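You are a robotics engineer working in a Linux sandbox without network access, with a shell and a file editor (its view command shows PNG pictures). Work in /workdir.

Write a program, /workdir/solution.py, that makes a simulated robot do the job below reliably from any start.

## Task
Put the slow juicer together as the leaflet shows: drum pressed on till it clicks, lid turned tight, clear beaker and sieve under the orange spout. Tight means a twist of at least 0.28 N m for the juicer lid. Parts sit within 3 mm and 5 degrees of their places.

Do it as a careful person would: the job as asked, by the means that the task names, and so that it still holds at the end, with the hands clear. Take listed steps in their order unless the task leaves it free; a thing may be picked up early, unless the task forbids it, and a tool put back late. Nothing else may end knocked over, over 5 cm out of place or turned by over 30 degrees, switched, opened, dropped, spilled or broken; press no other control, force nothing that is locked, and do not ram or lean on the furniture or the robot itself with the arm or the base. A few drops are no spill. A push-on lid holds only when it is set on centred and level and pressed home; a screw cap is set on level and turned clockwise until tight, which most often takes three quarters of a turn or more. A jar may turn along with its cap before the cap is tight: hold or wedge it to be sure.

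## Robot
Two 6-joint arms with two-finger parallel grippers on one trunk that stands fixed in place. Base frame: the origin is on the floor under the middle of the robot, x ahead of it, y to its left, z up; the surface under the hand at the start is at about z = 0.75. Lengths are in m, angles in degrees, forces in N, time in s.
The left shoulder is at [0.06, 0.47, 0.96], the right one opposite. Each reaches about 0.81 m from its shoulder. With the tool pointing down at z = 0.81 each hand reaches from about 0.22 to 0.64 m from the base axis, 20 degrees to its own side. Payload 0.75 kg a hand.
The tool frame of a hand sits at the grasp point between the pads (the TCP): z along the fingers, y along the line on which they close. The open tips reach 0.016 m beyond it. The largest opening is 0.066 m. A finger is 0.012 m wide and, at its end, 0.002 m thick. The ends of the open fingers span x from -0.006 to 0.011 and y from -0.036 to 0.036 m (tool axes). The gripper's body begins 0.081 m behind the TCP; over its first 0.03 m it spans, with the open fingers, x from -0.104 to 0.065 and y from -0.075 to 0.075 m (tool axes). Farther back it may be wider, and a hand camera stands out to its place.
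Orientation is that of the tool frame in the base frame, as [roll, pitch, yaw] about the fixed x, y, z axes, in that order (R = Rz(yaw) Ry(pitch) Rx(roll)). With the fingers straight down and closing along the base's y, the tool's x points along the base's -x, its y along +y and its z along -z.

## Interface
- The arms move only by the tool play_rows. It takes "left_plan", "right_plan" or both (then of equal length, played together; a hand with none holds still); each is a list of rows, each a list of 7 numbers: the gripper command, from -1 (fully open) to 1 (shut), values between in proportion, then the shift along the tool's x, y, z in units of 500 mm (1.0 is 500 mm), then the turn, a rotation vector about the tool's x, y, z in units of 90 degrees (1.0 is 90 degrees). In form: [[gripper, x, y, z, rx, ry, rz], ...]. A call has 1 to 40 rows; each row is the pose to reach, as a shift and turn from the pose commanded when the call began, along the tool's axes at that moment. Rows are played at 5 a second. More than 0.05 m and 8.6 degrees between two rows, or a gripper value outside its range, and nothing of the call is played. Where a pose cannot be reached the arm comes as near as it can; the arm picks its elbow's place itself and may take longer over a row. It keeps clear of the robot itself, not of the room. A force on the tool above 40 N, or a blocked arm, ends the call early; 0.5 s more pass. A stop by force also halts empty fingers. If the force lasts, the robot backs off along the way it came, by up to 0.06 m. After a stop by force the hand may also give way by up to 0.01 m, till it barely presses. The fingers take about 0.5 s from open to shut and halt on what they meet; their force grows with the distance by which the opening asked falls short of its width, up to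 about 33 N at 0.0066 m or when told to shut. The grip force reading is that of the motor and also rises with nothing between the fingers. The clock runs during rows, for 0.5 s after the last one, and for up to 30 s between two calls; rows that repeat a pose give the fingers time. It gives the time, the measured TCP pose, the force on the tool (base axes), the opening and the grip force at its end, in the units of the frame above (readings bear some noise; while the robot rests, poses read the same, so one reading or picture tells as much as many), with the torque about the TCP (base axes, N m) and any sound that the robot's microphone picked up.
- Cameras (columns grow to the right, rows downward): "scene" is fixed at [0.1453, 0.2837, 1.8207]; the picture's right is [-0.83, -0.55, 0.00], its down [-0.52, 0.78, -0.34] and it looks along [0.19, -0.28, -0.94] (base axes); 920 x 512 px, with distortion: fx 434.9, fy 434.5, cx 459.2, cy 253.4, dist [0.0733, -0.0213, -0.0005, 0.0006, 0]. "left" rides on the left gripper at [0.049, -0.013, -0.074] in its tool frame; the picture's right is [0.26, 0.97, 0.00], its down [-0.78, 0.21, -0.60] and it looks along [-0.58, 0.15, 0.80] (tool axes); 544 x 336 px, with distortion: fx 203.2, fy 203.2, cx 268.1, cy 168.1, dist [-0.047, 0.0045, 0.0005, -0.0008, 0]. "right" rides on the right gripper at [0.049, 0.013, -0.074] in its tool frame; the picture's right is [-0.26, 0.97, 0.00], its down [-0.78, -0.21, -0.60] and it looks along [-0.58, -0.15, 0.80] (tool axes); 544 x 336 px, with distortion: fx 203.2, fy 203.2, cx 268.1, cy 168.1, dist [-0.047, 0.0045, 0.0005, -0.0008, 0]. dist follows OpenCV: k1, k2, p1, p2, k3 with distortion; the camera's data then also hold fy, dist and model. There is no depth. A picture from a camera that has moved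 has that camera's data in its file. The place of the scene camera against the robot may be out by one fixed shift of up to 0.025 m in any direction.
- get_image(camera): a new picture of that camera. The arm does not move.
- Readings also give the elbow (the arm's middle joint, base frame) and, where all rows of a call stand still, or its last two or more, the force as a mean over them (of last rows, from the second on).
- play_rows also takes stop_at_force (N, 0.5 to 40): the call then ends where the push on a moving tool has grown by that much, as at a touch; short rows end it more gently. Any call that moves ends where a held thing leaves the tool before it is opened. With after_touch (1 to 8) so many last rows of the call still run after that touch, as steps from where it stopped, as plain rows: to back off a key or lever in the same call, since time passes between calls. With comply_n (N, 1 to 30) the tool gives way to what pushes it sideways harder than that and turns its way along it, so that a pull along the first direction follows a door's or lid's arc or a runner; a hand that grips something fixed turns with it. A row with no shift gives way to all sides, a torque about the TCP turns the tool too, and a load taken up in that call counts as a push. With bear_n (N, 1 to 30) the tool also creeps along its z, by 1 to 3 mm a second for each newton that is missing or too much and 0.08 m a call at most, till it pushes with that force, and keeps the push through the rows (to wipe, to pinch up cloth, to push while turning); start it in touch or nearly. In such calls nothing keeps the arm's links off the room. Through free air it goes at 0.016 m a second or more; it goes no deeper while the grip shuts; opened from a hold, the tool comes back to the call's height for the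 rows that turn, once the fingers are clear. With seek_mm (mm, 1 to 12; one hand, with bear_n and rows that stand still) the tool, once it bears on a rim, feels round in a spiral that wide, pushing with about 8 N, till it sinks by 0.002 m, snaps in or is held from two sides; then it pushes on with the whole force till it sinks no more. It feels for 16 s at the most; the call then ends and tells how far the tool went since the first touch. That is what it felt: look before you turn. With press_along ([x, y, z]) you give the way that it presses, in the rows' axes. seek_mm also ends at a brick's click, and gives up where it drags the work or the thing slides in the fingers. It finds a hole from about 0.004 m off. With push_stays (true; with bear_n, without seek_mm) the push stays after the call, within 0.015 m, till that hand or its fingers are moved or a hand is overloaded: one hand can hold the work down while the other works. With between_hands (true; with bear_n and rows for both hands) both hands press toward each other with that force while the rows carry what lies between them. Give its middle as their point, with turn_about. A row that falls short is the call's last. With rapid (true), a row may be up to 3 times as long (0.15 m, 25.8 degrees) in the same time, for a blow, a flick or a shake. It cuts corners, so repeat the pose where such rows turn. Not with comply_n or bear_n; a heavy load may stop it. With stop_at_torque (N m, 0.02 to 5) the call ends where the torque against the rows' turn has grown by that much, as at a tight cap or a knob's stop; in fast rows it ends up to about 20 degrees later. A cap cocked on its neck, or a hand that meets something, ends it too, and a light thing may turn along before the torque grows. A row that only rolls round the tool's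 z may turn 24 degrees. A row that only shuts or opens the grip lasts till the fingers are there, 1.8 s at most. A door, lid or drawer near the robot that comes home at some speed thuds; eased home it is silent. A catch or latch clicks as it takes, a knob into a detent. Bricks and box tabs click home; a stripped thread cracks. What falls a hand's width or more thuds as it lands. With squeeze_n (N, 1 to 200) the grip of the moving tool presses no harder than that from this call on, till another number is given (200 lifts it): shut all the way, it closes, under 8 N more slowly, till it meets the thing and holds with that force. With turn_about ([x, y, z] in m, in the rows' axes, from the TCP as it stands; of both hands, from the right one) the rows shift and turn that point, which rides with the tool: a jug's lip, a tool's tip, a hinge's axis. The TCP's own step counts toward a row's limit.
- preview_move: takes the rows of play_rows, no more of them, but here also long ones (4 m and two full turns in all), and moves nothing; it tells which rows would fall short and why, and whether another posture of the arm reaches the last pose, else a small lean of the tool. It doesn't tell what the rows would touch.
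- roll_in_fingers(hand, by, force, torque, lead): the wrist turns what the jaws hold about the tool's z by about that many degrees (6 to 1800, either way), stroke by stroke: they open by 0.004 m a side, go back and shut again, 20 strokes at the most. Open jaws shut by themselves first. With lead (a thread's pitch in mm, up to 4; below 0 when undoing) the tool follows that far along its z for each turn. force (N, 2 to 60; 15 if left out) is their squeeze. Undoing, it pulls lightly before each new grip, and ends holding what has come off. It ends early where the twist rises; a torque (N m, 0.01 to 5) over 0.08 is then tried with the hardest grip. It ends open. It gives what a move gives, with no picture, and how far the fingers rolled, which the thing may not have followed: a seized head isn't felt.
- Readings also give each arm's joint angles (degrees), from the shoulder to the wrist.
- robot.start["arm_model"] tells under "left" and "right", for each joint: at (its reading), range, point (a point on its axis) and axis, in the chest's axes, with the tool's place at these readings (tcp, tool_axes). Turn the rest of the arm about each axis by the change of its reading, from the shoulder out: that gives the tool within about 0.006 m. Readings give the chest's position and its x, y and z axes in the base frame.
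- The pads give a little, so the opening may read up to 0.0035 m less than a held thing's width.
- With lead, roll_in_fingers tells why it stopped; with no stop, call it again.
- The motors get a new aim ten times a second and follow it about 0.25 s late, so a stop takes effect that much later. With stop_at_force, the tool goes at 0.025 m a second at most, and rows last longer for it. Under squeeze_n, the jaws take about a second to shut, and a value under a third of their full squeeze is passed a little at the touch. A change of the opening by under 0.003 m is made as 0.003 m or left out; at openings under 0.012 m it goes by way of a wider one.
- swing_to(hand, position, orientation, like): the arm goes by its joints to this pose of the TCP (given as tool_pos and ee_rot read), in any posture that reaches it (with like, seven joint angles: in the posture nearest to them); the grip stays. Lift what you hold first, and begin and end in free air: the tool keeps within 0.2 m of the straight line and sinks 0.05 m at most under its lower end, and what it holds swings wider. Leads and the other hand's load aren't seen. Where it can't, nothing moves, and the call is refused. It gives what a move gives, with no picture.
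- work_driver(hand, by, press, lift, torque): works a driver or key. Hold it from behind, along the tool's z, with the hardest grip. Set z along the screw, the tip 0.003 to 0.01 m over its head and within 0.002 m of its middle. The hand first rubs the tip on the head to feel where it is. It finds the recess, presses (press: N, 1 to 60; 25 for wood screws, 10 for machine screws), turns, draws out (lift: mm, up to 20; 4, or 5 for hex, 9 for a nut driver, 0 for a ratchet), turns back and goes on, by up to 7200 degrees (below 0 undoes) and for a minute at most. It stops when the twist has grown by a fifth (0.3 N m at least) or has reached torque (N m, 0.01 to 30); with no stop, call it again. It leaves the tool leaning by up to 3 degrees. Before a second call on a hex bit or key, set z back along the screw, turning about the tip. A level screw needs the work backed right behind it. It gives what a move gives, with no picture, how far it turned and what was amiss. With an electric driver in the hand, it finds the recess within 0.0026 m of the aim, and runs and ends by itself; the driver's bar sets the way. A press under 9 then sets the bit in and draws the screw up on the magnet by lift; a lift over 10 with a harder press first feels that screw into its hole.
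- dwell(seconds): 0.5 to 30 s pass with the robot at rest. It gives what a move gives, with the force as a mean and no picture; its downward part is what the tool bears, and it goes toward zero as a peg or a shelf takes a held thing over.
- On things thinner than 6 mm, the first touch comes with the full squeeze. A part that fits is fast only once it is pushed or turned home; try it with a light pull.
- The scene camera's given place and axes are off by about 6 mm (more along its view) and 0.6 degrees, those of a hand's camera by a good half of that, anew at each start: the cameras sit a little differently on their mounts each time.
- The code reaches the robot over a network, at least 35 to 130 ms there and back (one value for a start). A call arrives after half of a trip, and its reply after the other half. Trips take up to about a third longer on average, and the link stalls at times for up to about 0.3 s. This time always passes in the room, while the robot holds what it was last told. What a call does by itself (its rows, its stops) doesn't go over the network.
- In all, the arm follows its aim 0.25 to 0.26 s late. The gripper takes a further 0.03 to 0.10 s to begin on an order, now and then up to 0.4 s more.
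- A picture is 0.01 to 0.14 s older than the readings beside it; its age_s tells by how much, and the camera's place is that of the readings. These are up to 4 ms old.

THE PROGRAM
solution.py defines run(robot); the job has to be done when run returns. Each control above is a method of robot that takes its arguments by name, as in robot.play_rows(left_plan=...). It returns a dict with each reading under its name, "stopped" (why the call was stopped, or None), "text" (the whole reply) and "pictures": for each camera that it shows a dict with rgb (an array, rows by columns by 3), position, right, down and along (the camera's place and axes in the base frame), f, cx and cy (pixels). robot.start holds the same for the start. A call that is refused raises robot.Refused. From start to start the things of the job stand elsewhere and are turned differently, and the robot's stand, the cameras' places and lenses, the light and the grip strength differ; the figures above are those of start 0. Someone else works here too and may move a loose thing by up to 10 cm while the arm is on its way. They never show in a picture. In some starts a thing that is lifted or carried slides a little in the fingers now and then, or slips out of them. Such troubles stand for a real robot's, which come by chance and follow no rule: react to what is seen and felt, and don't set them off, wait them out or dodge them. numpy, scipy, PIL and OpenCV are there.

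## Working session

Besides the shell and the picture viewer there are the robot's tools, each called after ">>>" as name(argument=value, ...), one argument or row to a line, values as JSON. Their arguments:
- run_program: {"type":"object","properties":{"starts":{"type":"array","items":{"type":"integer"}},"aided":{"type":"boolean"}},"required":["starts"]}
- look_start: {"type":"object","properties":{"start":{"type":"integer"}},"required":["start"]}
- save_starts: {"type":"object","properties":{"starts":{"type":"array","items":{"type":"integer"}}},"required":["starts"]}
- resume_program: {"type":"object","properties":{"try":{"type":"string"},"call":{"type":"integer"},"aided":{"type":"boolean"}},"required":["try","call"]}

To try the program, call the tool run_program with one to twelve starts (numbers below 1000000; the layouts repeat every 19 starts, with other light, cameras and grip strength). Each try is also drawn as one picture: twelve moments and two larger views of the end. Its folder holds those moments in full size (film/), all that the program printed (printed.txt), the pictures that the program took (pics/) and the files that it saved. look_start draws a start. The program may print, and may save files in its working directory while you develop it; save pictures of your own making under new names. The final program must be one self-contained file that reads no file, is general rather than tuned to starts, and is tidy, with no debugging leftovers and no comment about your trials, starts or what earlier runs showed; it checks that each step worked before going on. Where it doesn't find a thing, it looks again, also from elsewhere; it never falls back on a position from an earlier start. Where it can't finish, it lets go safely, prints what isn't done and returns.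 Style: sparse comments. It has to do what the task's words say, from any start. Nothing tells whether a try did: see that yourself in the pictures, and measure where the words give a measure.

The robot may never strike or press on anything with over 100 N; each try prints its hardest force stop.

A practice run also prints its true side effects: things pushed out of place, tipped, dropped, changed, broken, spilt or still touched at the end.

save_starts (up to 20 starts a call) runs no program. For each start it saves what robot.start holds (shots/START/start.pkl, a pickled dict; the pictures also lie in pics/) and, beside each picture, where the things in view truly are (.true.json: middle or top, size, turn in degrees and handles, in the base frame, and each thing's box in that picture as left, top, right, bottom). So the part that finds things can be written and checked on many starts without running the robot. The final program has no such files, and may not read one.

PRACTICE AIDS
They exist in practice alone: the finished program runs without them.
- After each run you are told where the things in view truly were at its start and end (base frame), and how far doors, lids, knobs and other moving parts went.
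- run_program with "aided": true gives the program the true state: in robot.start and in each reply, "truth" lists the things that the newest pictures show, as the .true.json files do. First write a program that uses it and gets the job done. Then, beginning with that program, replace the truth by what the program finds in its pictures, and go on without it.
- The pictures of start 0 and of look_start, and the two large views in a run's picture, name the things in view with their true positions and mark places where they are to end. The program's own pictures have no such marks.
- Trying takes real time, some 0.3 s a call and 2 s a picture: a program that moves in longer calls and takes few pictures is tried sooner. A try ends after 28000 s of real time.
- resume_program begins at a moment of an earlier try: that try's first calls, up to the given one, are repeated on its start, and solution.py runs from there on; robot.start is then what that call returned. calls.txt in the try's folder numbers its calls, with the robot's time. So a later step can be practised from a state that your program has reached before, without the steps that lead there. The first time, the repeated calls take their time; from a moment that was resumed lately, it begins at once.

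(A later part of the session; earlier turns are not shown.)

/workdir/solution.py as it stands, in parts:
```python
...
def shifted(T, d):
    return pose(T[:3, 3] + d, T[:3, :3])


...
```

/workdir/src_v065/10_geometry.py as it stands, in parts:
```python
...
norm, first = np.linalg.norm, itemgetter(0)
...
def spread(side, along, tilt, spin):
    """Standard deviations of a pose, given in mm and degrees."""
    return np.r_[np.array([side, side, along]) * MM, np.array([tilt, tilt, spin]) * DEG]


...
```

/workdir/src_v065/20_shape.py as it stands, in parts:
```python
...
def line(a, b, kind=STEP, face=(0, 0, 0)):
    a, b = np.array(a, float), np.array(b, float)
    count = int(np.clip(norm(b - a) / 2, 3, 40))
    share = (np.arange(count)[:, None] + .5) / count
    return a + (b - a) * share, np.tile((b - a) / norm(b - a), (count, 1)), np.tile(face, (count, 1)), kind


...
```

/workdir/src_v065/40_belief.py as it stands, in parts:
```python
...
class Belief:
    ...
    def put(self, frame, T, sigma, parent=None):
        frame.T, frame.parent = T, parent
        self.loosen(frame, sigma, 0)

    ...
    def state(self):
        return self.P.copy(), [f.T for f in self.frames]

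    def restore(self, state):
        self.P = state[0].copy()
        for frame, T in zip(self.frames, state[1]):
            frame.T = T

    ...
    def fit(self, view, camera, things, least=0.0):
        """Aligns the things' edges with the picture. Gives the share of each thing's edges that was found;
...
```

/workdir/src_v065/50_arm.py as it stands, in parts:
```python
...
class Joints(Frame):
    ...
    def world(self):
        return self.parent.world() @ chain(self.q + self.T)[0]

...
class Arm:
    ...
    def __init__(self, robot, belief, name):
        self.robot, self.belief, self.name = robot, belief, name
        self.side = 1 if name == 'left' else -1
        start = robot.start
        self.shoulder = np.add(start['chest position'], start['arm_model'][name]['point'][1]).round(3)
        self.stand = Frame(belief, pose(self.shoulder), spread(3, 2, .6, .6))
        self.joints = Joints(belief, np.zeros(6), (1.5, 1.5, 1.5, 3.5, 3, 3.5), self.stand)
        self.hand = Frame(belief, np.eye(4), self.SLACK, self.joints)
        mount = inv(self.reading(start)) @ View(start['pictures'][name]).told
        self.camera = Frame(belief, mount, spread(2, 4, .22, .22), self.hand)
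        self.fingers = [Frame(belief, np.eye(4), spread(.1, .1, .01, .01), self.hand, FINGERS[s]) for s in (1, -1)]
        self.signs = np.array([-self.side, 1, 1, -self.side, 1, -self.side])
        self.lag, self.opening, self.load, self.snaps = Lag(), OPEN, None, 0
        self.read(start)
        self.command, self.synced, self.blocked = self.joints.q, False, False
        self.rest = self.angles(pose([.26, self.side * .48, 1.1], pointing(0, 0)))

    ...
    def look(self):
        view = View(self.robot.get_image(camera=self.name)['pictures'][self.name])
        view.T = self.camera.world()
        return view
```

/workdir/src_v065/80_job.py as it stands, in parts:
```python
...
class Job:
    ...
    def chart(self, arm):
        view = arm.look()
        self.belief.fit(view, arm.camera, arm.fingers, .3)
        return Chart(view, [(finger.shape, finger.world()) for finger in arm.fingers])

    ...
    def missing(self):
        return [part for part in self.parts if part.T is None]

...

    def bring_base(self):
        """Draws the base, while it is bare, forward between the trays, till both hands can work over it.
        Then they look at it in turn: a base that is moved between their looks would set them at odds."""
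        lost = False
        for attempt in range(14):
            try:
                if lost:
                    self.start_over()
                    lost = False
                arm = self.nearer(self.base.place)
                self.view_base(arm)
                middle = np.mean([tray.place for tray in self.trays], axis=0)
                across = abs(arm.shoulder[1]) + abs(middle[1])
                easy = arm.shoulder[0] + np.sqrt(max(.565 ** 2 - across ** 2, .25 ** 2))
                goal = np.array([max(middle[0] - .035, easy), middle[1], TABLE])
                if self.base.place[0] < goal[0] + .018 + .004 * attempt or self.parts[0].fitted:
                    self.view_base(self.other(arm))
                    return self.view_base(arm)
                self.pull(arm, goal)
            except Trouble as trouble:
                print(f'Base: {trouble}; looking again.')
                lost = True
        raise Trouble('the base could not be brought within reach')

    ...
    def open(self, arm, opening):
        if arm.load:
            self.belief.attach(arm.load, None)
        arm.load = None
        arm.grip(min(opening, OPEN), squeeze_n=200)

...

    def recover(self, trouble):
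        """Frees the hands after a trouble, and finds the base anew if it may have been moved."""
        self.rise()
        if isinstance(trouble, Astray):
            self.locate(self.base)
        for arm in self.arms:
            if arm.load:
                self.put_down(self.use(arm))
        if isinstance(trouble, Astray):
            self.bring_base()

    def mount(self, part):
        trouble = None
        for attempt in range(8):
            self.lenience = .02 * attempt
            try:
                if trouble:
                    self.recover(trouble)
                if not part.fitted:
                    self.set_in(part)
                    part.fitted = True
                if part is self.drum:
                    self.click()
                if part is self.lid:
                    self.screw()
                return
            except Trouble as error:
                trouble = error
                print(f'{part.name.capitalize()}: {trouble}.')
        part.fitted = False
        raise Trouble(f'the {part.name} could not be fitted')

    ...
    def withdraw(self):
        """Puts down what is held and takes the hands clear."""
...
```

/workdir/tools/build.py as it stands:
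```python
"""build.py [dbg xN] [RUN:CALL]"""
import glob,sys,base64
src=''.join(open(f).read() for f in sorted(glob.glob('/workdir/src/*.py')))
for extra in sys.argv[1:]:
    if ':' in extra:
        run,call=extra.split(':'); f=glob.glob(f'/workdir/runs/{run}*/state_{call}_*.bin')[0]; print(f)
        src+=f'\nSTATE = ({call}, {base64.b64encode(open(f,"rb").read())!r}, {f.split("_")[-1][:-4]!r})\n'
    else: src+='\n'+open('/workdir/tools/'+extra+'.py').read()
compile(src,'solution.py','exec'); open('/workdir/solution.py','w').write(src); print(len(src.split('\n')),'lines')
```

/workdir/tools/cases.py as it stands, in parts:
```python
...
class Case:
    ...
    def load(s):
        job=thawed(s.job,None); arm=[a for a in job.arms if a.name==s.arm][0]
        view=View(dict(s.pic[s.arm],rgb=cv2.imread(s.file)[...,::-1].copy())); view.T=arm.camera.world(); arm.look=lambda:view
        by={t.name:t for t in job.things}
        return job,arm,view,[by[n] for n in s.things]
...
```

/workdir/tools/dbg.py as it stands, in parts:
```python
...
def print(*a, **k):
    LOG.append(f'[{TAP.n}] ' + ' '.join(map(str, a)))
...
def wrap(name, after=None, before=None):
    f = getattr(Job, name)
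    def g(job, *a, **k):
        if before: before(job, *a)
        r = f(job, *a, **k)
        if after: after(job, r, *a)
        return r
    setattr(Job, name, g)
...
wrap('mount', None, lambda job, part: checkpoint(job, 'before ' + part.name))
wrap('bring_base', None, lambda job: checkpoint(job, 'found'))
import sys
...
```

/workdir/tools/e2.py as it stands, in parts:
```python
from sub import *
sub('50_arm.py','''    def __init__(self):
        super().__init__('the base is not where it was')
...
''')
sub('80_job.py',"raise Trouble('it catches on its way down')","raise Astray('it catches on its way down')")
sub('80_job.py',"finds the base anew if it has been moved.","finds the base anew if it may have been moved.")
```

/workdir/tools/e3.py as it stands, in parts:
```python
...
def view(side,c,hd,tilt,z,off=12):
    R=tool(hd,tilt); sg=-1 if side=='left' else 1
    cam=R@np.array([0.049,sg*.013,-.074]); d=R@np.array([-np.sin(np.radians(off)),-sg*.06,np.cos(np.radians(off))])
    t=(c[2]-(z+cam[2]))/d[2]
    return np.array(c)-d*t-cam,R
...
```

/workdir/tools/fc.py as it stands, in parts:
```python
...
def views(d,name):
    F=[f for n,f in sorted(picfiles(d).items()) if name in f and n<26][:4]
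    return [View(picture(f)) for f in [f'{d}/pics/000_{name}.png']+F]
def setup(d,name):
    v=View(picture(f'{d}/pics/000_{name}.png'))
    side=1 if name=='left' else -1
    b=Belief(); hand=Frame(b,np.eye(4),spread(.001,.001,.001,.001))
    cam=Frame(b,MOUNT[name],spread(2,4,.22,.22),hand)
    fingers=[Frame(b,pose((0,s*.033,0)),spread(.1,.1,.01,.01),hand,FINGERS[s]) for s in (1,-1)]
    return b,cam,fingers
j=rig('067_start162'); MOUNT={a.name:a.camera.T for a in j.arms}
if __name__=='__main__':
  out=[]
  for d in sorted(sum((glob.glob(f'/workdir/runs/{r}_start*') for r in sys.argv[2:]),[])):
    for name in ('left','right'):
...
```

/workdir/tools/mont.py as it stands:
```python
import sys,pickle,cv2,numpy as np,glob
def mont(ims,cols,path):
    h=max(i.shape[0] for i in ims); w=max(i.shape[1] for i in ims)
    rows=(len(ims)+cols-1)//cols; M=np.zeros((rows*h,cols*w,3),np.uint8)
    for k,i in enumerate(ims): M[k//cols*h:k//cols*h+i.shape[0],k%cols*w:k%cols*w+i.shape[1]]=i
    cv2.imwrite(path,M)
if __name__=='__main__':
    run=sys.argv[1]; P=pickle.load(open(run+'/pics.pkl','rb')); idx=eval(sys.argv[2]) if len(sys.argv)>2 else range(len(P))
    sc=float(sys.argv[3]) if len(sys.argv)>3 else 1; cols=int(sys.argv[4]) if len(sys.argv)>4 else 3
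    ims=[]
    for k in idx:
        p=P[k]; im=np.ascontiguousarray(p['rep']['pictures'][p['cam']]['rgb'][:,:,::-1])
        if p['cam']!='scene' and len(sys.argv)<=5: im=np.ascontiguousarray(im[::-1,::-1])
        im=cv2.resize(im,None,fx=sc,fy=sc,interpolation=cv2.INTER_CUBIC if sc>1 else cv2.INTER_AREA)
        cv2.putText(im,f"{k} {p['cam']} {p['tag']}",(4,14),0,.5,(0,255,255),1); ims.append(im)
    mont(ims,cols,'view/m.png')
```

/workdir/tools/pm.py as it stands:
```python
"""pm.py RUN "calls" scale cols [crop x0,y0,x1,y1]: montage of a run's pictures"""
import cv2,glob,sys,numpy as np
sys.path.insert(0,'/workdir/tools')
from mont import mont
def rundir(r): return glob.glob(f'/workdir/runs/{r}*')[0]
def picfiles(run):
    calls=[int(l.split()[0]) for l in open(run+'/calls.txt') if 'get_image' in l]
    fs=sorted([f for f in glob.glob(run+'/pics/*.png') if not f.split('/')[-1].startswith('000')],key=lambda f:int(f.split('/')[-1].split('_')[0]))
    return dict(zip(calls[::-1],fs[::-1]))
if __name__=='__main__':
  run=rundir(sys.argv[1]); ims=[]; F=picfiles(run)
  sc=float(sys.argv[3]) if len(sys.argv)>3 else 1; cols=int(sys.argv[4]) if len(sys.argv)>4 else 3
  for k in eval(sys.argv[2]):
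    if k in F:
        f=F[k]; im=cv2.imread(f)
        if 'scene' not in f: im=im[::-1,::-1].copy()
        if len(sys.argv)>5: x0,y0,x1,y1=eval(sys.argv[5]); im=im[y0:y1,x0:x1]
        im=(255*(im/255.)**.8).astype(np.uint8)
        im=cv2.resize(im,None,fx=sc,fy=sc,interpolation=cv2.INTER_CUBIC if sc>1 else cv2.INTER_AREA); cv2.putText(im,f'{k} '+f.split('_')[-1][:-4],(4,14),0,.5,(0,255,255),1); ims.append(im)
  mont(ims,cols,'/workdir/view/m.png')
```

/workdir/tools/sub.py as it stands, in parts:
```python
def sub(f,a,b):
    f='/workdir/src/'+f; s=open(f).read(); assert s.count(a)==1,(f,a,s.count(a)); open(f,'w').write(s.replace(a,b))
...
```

>>> resume_program(
  try="067_start165",
  call=146,
  aided=true,
)

```text
start 165: the program ran to its end; ended at 297 s after 6 calls; force stops 0; side effects: sj sieve on the floor; picture: runs/073_start165/film.png
truly, at the start (base frame, m): slow juicer base middle [0.55, 0.055, 0.813], turned -90.0 degrees; green wiper cage middle [0.499, 0.258, 0.781], turned -90.0 degrees; clear juice beaker middle [0.387, 0.464, 0.786], turned -90.0 degrees; froth sieve middle [0.387, 0.37, 0.769], turned -90.0 degrees; orange seal middle [0.387, 0.288, 0.759], turned -90.0 degrees; cone strainer middle [0.494, -0.273, 0.786], turned -87.0 degrees; black pulp beaker middle [0.498, -0.367, 0.786], turned -87.0 degrees; brown auger middle [0.371, -0.163, 0.788], turned -87.0 degrees; cream feed cone middle [0.381, -0.254, 0.771], turned -87.0 degrees; black pusher middle [0.385, -0.348, 0.79], turned -87.0 degrees; juicing drum middle [0.499, 0.415, 0.779], turned -90.0 degrees; juicer lid middle [0.483, -0.164, 0.796], turned -87.0 degrees; right juicer tray middle [0.437, -0.26, 0.756], turned -87.0 degrees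; bar spoon middle [0.575, -0.31, 0.754], turned 88.0 degrees; left juicer tray middle [0.445, 0.36, 0.756], turned -90.0 degrees; blue ice cream ball middle [0.663, -0.22, 0.779], turned -10.0 degrees
truly, at the end (base frame, m): slow juicer base middle [0.399, 0.049, 0.813], turned -86.0 degrees; green wiper cage middle [0.499, 0.258, 0.781], turned -90.0 degrees; clear juice beaker middle [0.393, 0.143, 0.794], turned -105.0 degrees; orange seal middle [0.387, 0.288, 0.759], turned -90.0 degrees; cone strainer middle [0.494, -0.273, 0.786], turned -87.0 degrees; black pulp beaker middle [0.405, -0.044, 0.794], turned -47.0 degrees; brown auger middle [0.371, -0.163, 0.788], turned -87.0 degrees; cream feed cone middle [0.381, -0.254, 0.771], turned -87.0 degrees; black pusher middle [0.385, -0.348, 0.79], turned -87.0 degrees; juicing drum middle [0.499, 0.415, 0.779], turned -90.0 degrees; juicer lid middle [0.483, -0.164, 0.796], turned -87.0 degrees; left juicer tray middle [0.445, 0.36, 0.756], turned -90.0 degrees; mug middle [0.62, 0.445, 0.797], turned 110.0 degrees; tall glass middle [0.64, 0.55, 0.825], turned -90.0 degrees; paper straw middle [0.623, 0.631, 0.858], turned -84.0 degrees; paper straw middle [0.635, 0.635, 0.858], turned -50.0 degrees
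{'left_tool_pos': [0.3874, 0.3685, 0.8188], 'left_width': 0.0578, 'left_grip_force': 8.3, 'time_s': 291.9} [([0.388, 0.369, 0.795], 0)] []
{'left_tool_pos': [0.3826, 0.3701, 0.92], 'left_width': 0.0302, 'time_s': 294.7} [([-0.381, 0.328, 0.089], 67)] ['heard: thud', 'stopped in row 7 (left hand): the held thing left the tool; ']
{} [([-0.466, 0.328, 0.085], 95)] []
{} [] []
{} [] []
```

```bash
cd /workdir; cp tools/solution_v065.py solution.py
```

```text
(no output)
```

```bash
cd /workdir/tools
cat > /tmp/e.py <<'EOF'
from sub import *
sub('50_arm.py','''        view.T = self.camera.world()
        return view
''','''        view.T = self.camera.world()
        return view

    def calibrate(self, view):
        """Learns how the camera sits from the open fingers in a picture, if both of them fit well."""
        trials = [(.46, self.belief.state())]
        for _ in range(4):
            trials.append((min(self.belief.fit(view, self.camera, self.fingers)), self.belief.state()))
            self.belief.restore(trials[0][1])
        self.belief.restore(max(trials, key=first)[1])
        view.T = self.camera.world()
''')
sub('80_job.py',"        self.belief.fit(view, arm.camera, arm.fingers, .3)\n","        arm.calibrate(view)\n")
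EOF
PYTHONPATH=. python3 /tmp/e.py; head -12 cases.py; cd ..; python3 tools/build.py; cd tools; cat > fc2.py <<'EOF'
from fc import *
import types
R=pickle.load(open('/tmp/fa.pkl','rb'))+pickle.load(open('/tmp/fb.pkl','rb'))
M=np.array([MOUNT[n][:3,:3].T@max(res,key=lambda r:min(r[0]))[1] for d,n,res in R]); print('camera axes: mean',M.mean(0),'std',M.std(0),'max',abs(M).max(0))
print('worst best share',np.sort([max(min(r[0]) for r in res[1:]) for d,n,res in R])[:5]*100)
for d,name in (('067_start162','left'),('056_start123','right'),('060_start138','right'),('060_start143','left'),('067_start160','right')):
    best=[max(res,key=lambda r:min(r[0]))[1] for dd,n,res in R if dd==d and n==name][0]; V=views('/workdir/runs/'+d,name)[1:]; line=[]
    for sig in (spread(2,4,.22,.22),spread(2.7,4.5,.25,.25)):
        single=multi=none=0
        for seed in range(6):
            for v in V:
                b,cam,fingers=setup('/workdir/runs/'+d,name); b.put(cam,cam.T,sig,cam.parent); b.random=np.random.default_rng(seed); st=b.state()
                err=lambda: norm((cam.T[:3,3]-MOUNT[name][:3,3])*1000-best)
                b.fit(v,cam,fingers); single+=err()>1.5; b.restore(st)
                Arm.calibrate(types.SimpleNamespace(belief=b,camera=cam,fingers=fingers),v)
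                if cam.T is st[1][1]: none+=1
                else: multi+=err()>1.5
        line.append((int(single),int(multi),none))
    print(d,name,MOUNT[name][:3,:3].T@best,'wrong single / wrong gated / rejected of 24:',line)
EOF
time python3 fc2.py
```

```text
"""load see() cases with the current src"""
import glob,pickle,sys,cv2,os
os.environ.setdefault('OMP_NUM_THREADS','1')
sys.path.insert(0,'/workdir/tools')
from pm import picfiles
G={'__name__':'sol'}
exec(''.join(open(f).read() for f in sorted(glob.glob('/workdir/src/*.py'))),G)
_d=open('/workdir/tools/dbg.py').read()
exec('import pickle,zlib\n'+_d[_d.index('def mm('):_d.index('def checkpoint')],G)
globals().update({k:v for k,v in G.items() if not k.startswith('__')})
np.set_printoptions(precision=2,suppress=True,linewidth=200)
class Case:
1649 lines
camera axes: mean [-0.  -0.8 -0.5] std [2.3 1.9 4. ] max [ 7.4  6.5 11.7]
worst best share [73.7 73.7 74.6 75.2 75.7]
067_start162 left [-5.3  0.7  6.8] wrong single / wrong gated / rejected of 24: [(5, 0, 0), (0, 0, 0)]
056_start123 right [ 3.6 -3.5 -8.9] wrong single / wrong gated / rejected of 24: [(5, 0, 0), (0, 0, 0)]
060_start138 right [-2.7 -2.4  8. ] wrong single / wrong gated / rejected of 24: [(0, 0, 0), (0, 0, 0)]
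060_start143 left [ 1.2  0.2 11.7] wrong single / wrong gated / rejected of 24: [(1, 0, 0), (0, 0, 0)]
067_start160 right [ 6.2 -1.1 -7.7] wrong single / wrong gated / rejected of 24: [(12, 0, 0), (6, 0, 0)]
real	1m48.112s
user	1m42.357s
sys	0m5.565s
```

```bash
cd /workdir/tools; cat > /tmp/e.py <<'EOF'
from sub import *
sub('50_arm.py','trials = [(.46, self.belief.state())]','trials = [(.52, self.belief.state())]')
sub('50_arm.py','mount, spread(2, 4, .22, .22), self.hand)','mount, spread(2.6, 4.4, .22, .22), self.hand)')
f='80_job.py'
sub(f,'''    def bring_base(self):
''','''    def bring_base(self, lost=False):
''')
sub(f,'''        lost = False
        for attempt in range(14):''','''        for attempt in range(14):''')
sub(f,'''    def recover(self, trouble):
        """Frees the hands after a trouble, and finds the base anew if it may have been moved."""''','''    def recover(self, trouble, afresh=False):
        """Frees the hands after a trouble, and finds the base anew if it may have been moved; afresh, everything."""''')
sub(f,'''        if isinstance(trouble, Astray):
            self.bring_base()
''','''        if afresh or isinstance(trouble, Astray):
            self.bring_base(lost=afresh)
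''')
sub(f,"                    self.recover(trouble)\n","                    self.recover(trouble, afresh=attempt == 4)\n")
EOF
PYTHONPATH=. python3 /tmp/e.py
cat > x18.py <<'EOF'

def resume(job, tag):
    """a wrong camera mount: the grips miss till the start-over"""
    arm = job.arms[0]; arm.camera.T = shifted(arm.camera.T, [0, 0, -.011])
    for part in job.parts[2:4]: job.mount(part)
    job.withdraw()
wrap('start_over', lambda job, r: print('STARTED OVER; missing', [p.name for p in job.missing()]))
EOF
cd ..; sed -i "s/wrap('bring_base', None, lambda job: /wrap('bring_base', None, lambda job, *a: /" tools/dbg.py; python3 tools/build.py dbg x18 059_start113:134
```

```text
/workdir/runs/059_start113/state_134_before_sieve.bin
1809 lines
```

>>> resume_program(
  try="059_start113",
  call=134,
  aided=true,
)

```text
start 113: the program ran to its end; ended at 591 s after 158 calls; force stops 0; side effects: none; picture: runs/074_start113/film.png
truly, at the start (base frame, m): slow juicer base middle [0.5, 0.055, 0.813], turned -90.0 degrees; green wiper cage middle [0.427, 0.282, 0.781], turned -91.0 degrees; clear juice beaker middle [0.319, 0.49, 0.786], turned -91.0 degrees; froth sieve middle [0.317, 0.396, 0.769], turned -91.0 degrees; orange seal middle [0.316, 0.314, 0.759], turned -91.0 degrees; cone strainer middle [0.442, -0.282, 0.786], turned -91.0 degrees; black pulp beaker middle [0.441, -0.376, 0.786], turned -91.0 degrees; brown auger middle [0.326, -0.165, 0.788], turned -91.0 degrees; cream feed cone middle [0.331, -0.257, 0.771], turned -91.0 degrees; black pusher middle [0.329, -0.351, 0.79], turned -91.0 degrees; juicing drum middle [0.43, 0.439, 0.779], turned -91.0 degrees; juicer lid middle [0.438, -0.172, 0.796], turned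 -91.0 degrees; right juicer tray middle [0.386, -0.266, 0.756], turned -91.0 degrees; left juicer tray middle [0.375, 0.385, 0.756], turned -91.0 degrees; bar spoon middle [0.525, -0.31, 0.754], turned 88.0 degrees; blue ice cream ball middle [0.613, -0.22, 0.779], turned -10.0 degrees
truly, at the end (base frame, m): slow juicer base middle [0.347, 0.06, 0.813], turned -89.0 degrees; green wiper cage middle [0.427, 0.282, 0.781], turned -91.0 degrees; clear juice beaker middle [0.345, 0.154, 0.794], turned -121.0 degrees; froth sieve middle [0.345, 0.154, 0.819], turned -76.0 degrees; orange seal middle [0.316, 0.314, 0.759], turned -91.0 degrees; cone strainer middle [0.442, -0.282, 0.786], turned -91.0 degrees; black pulp beaker middle [0.348, -0.034, 0.794], turned -51.0 degrees; brown auger middle [0.326, -0.165, 0.788], turned -91.0 degrees; cream feed cone middle [0.331, -0.257, 0.771], turned -91.0 degrees; black pusher middle [0.329, -0.351, 0.79], turned -91.0 degrees; juicing drum middle [0.347, 0.061, 0.875], turned -89.0 degrees; juicer lid middle [0.438, -0.172, 0.796], turned -91.0 degrees; left juicer tray middle [0.375, 0.385, 0.756], turned -91.0 degrees; paper straw middle [0.573, 0.631, 0.858], turned -84.0 degrees; paper straw middle [0.545, 0.68, 0.858], turned 145.0 degrees; right juicer tray middle [0.386, -0.266, 0.756], turned -91.0 degrees
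[145] Sieve: the fingers did not close on it.
[149] Sieve: it is not where it was.
[167] Sieve: the fingers did not close on it.
[176] Sieve: the fingers did not close on it.
[204] STARTED OVER; missing []
```

```bash
cd /workdir; python3 tools/build.py; awk 'length>120' solution.py | head -3; rm -rf src_v075; cp -r src src_v075; cp solution.py tools/solution_v075.py; cd tools; L=$(grep get_image ../runs/067_start166/calls.txt | awk '{print $1}' | tail -30 | awk 'NR%5==0{printf "%s,",$1}'); python3 pm.py 067_start166 "[$L]" .7 3
```

```text
1648 lines
```

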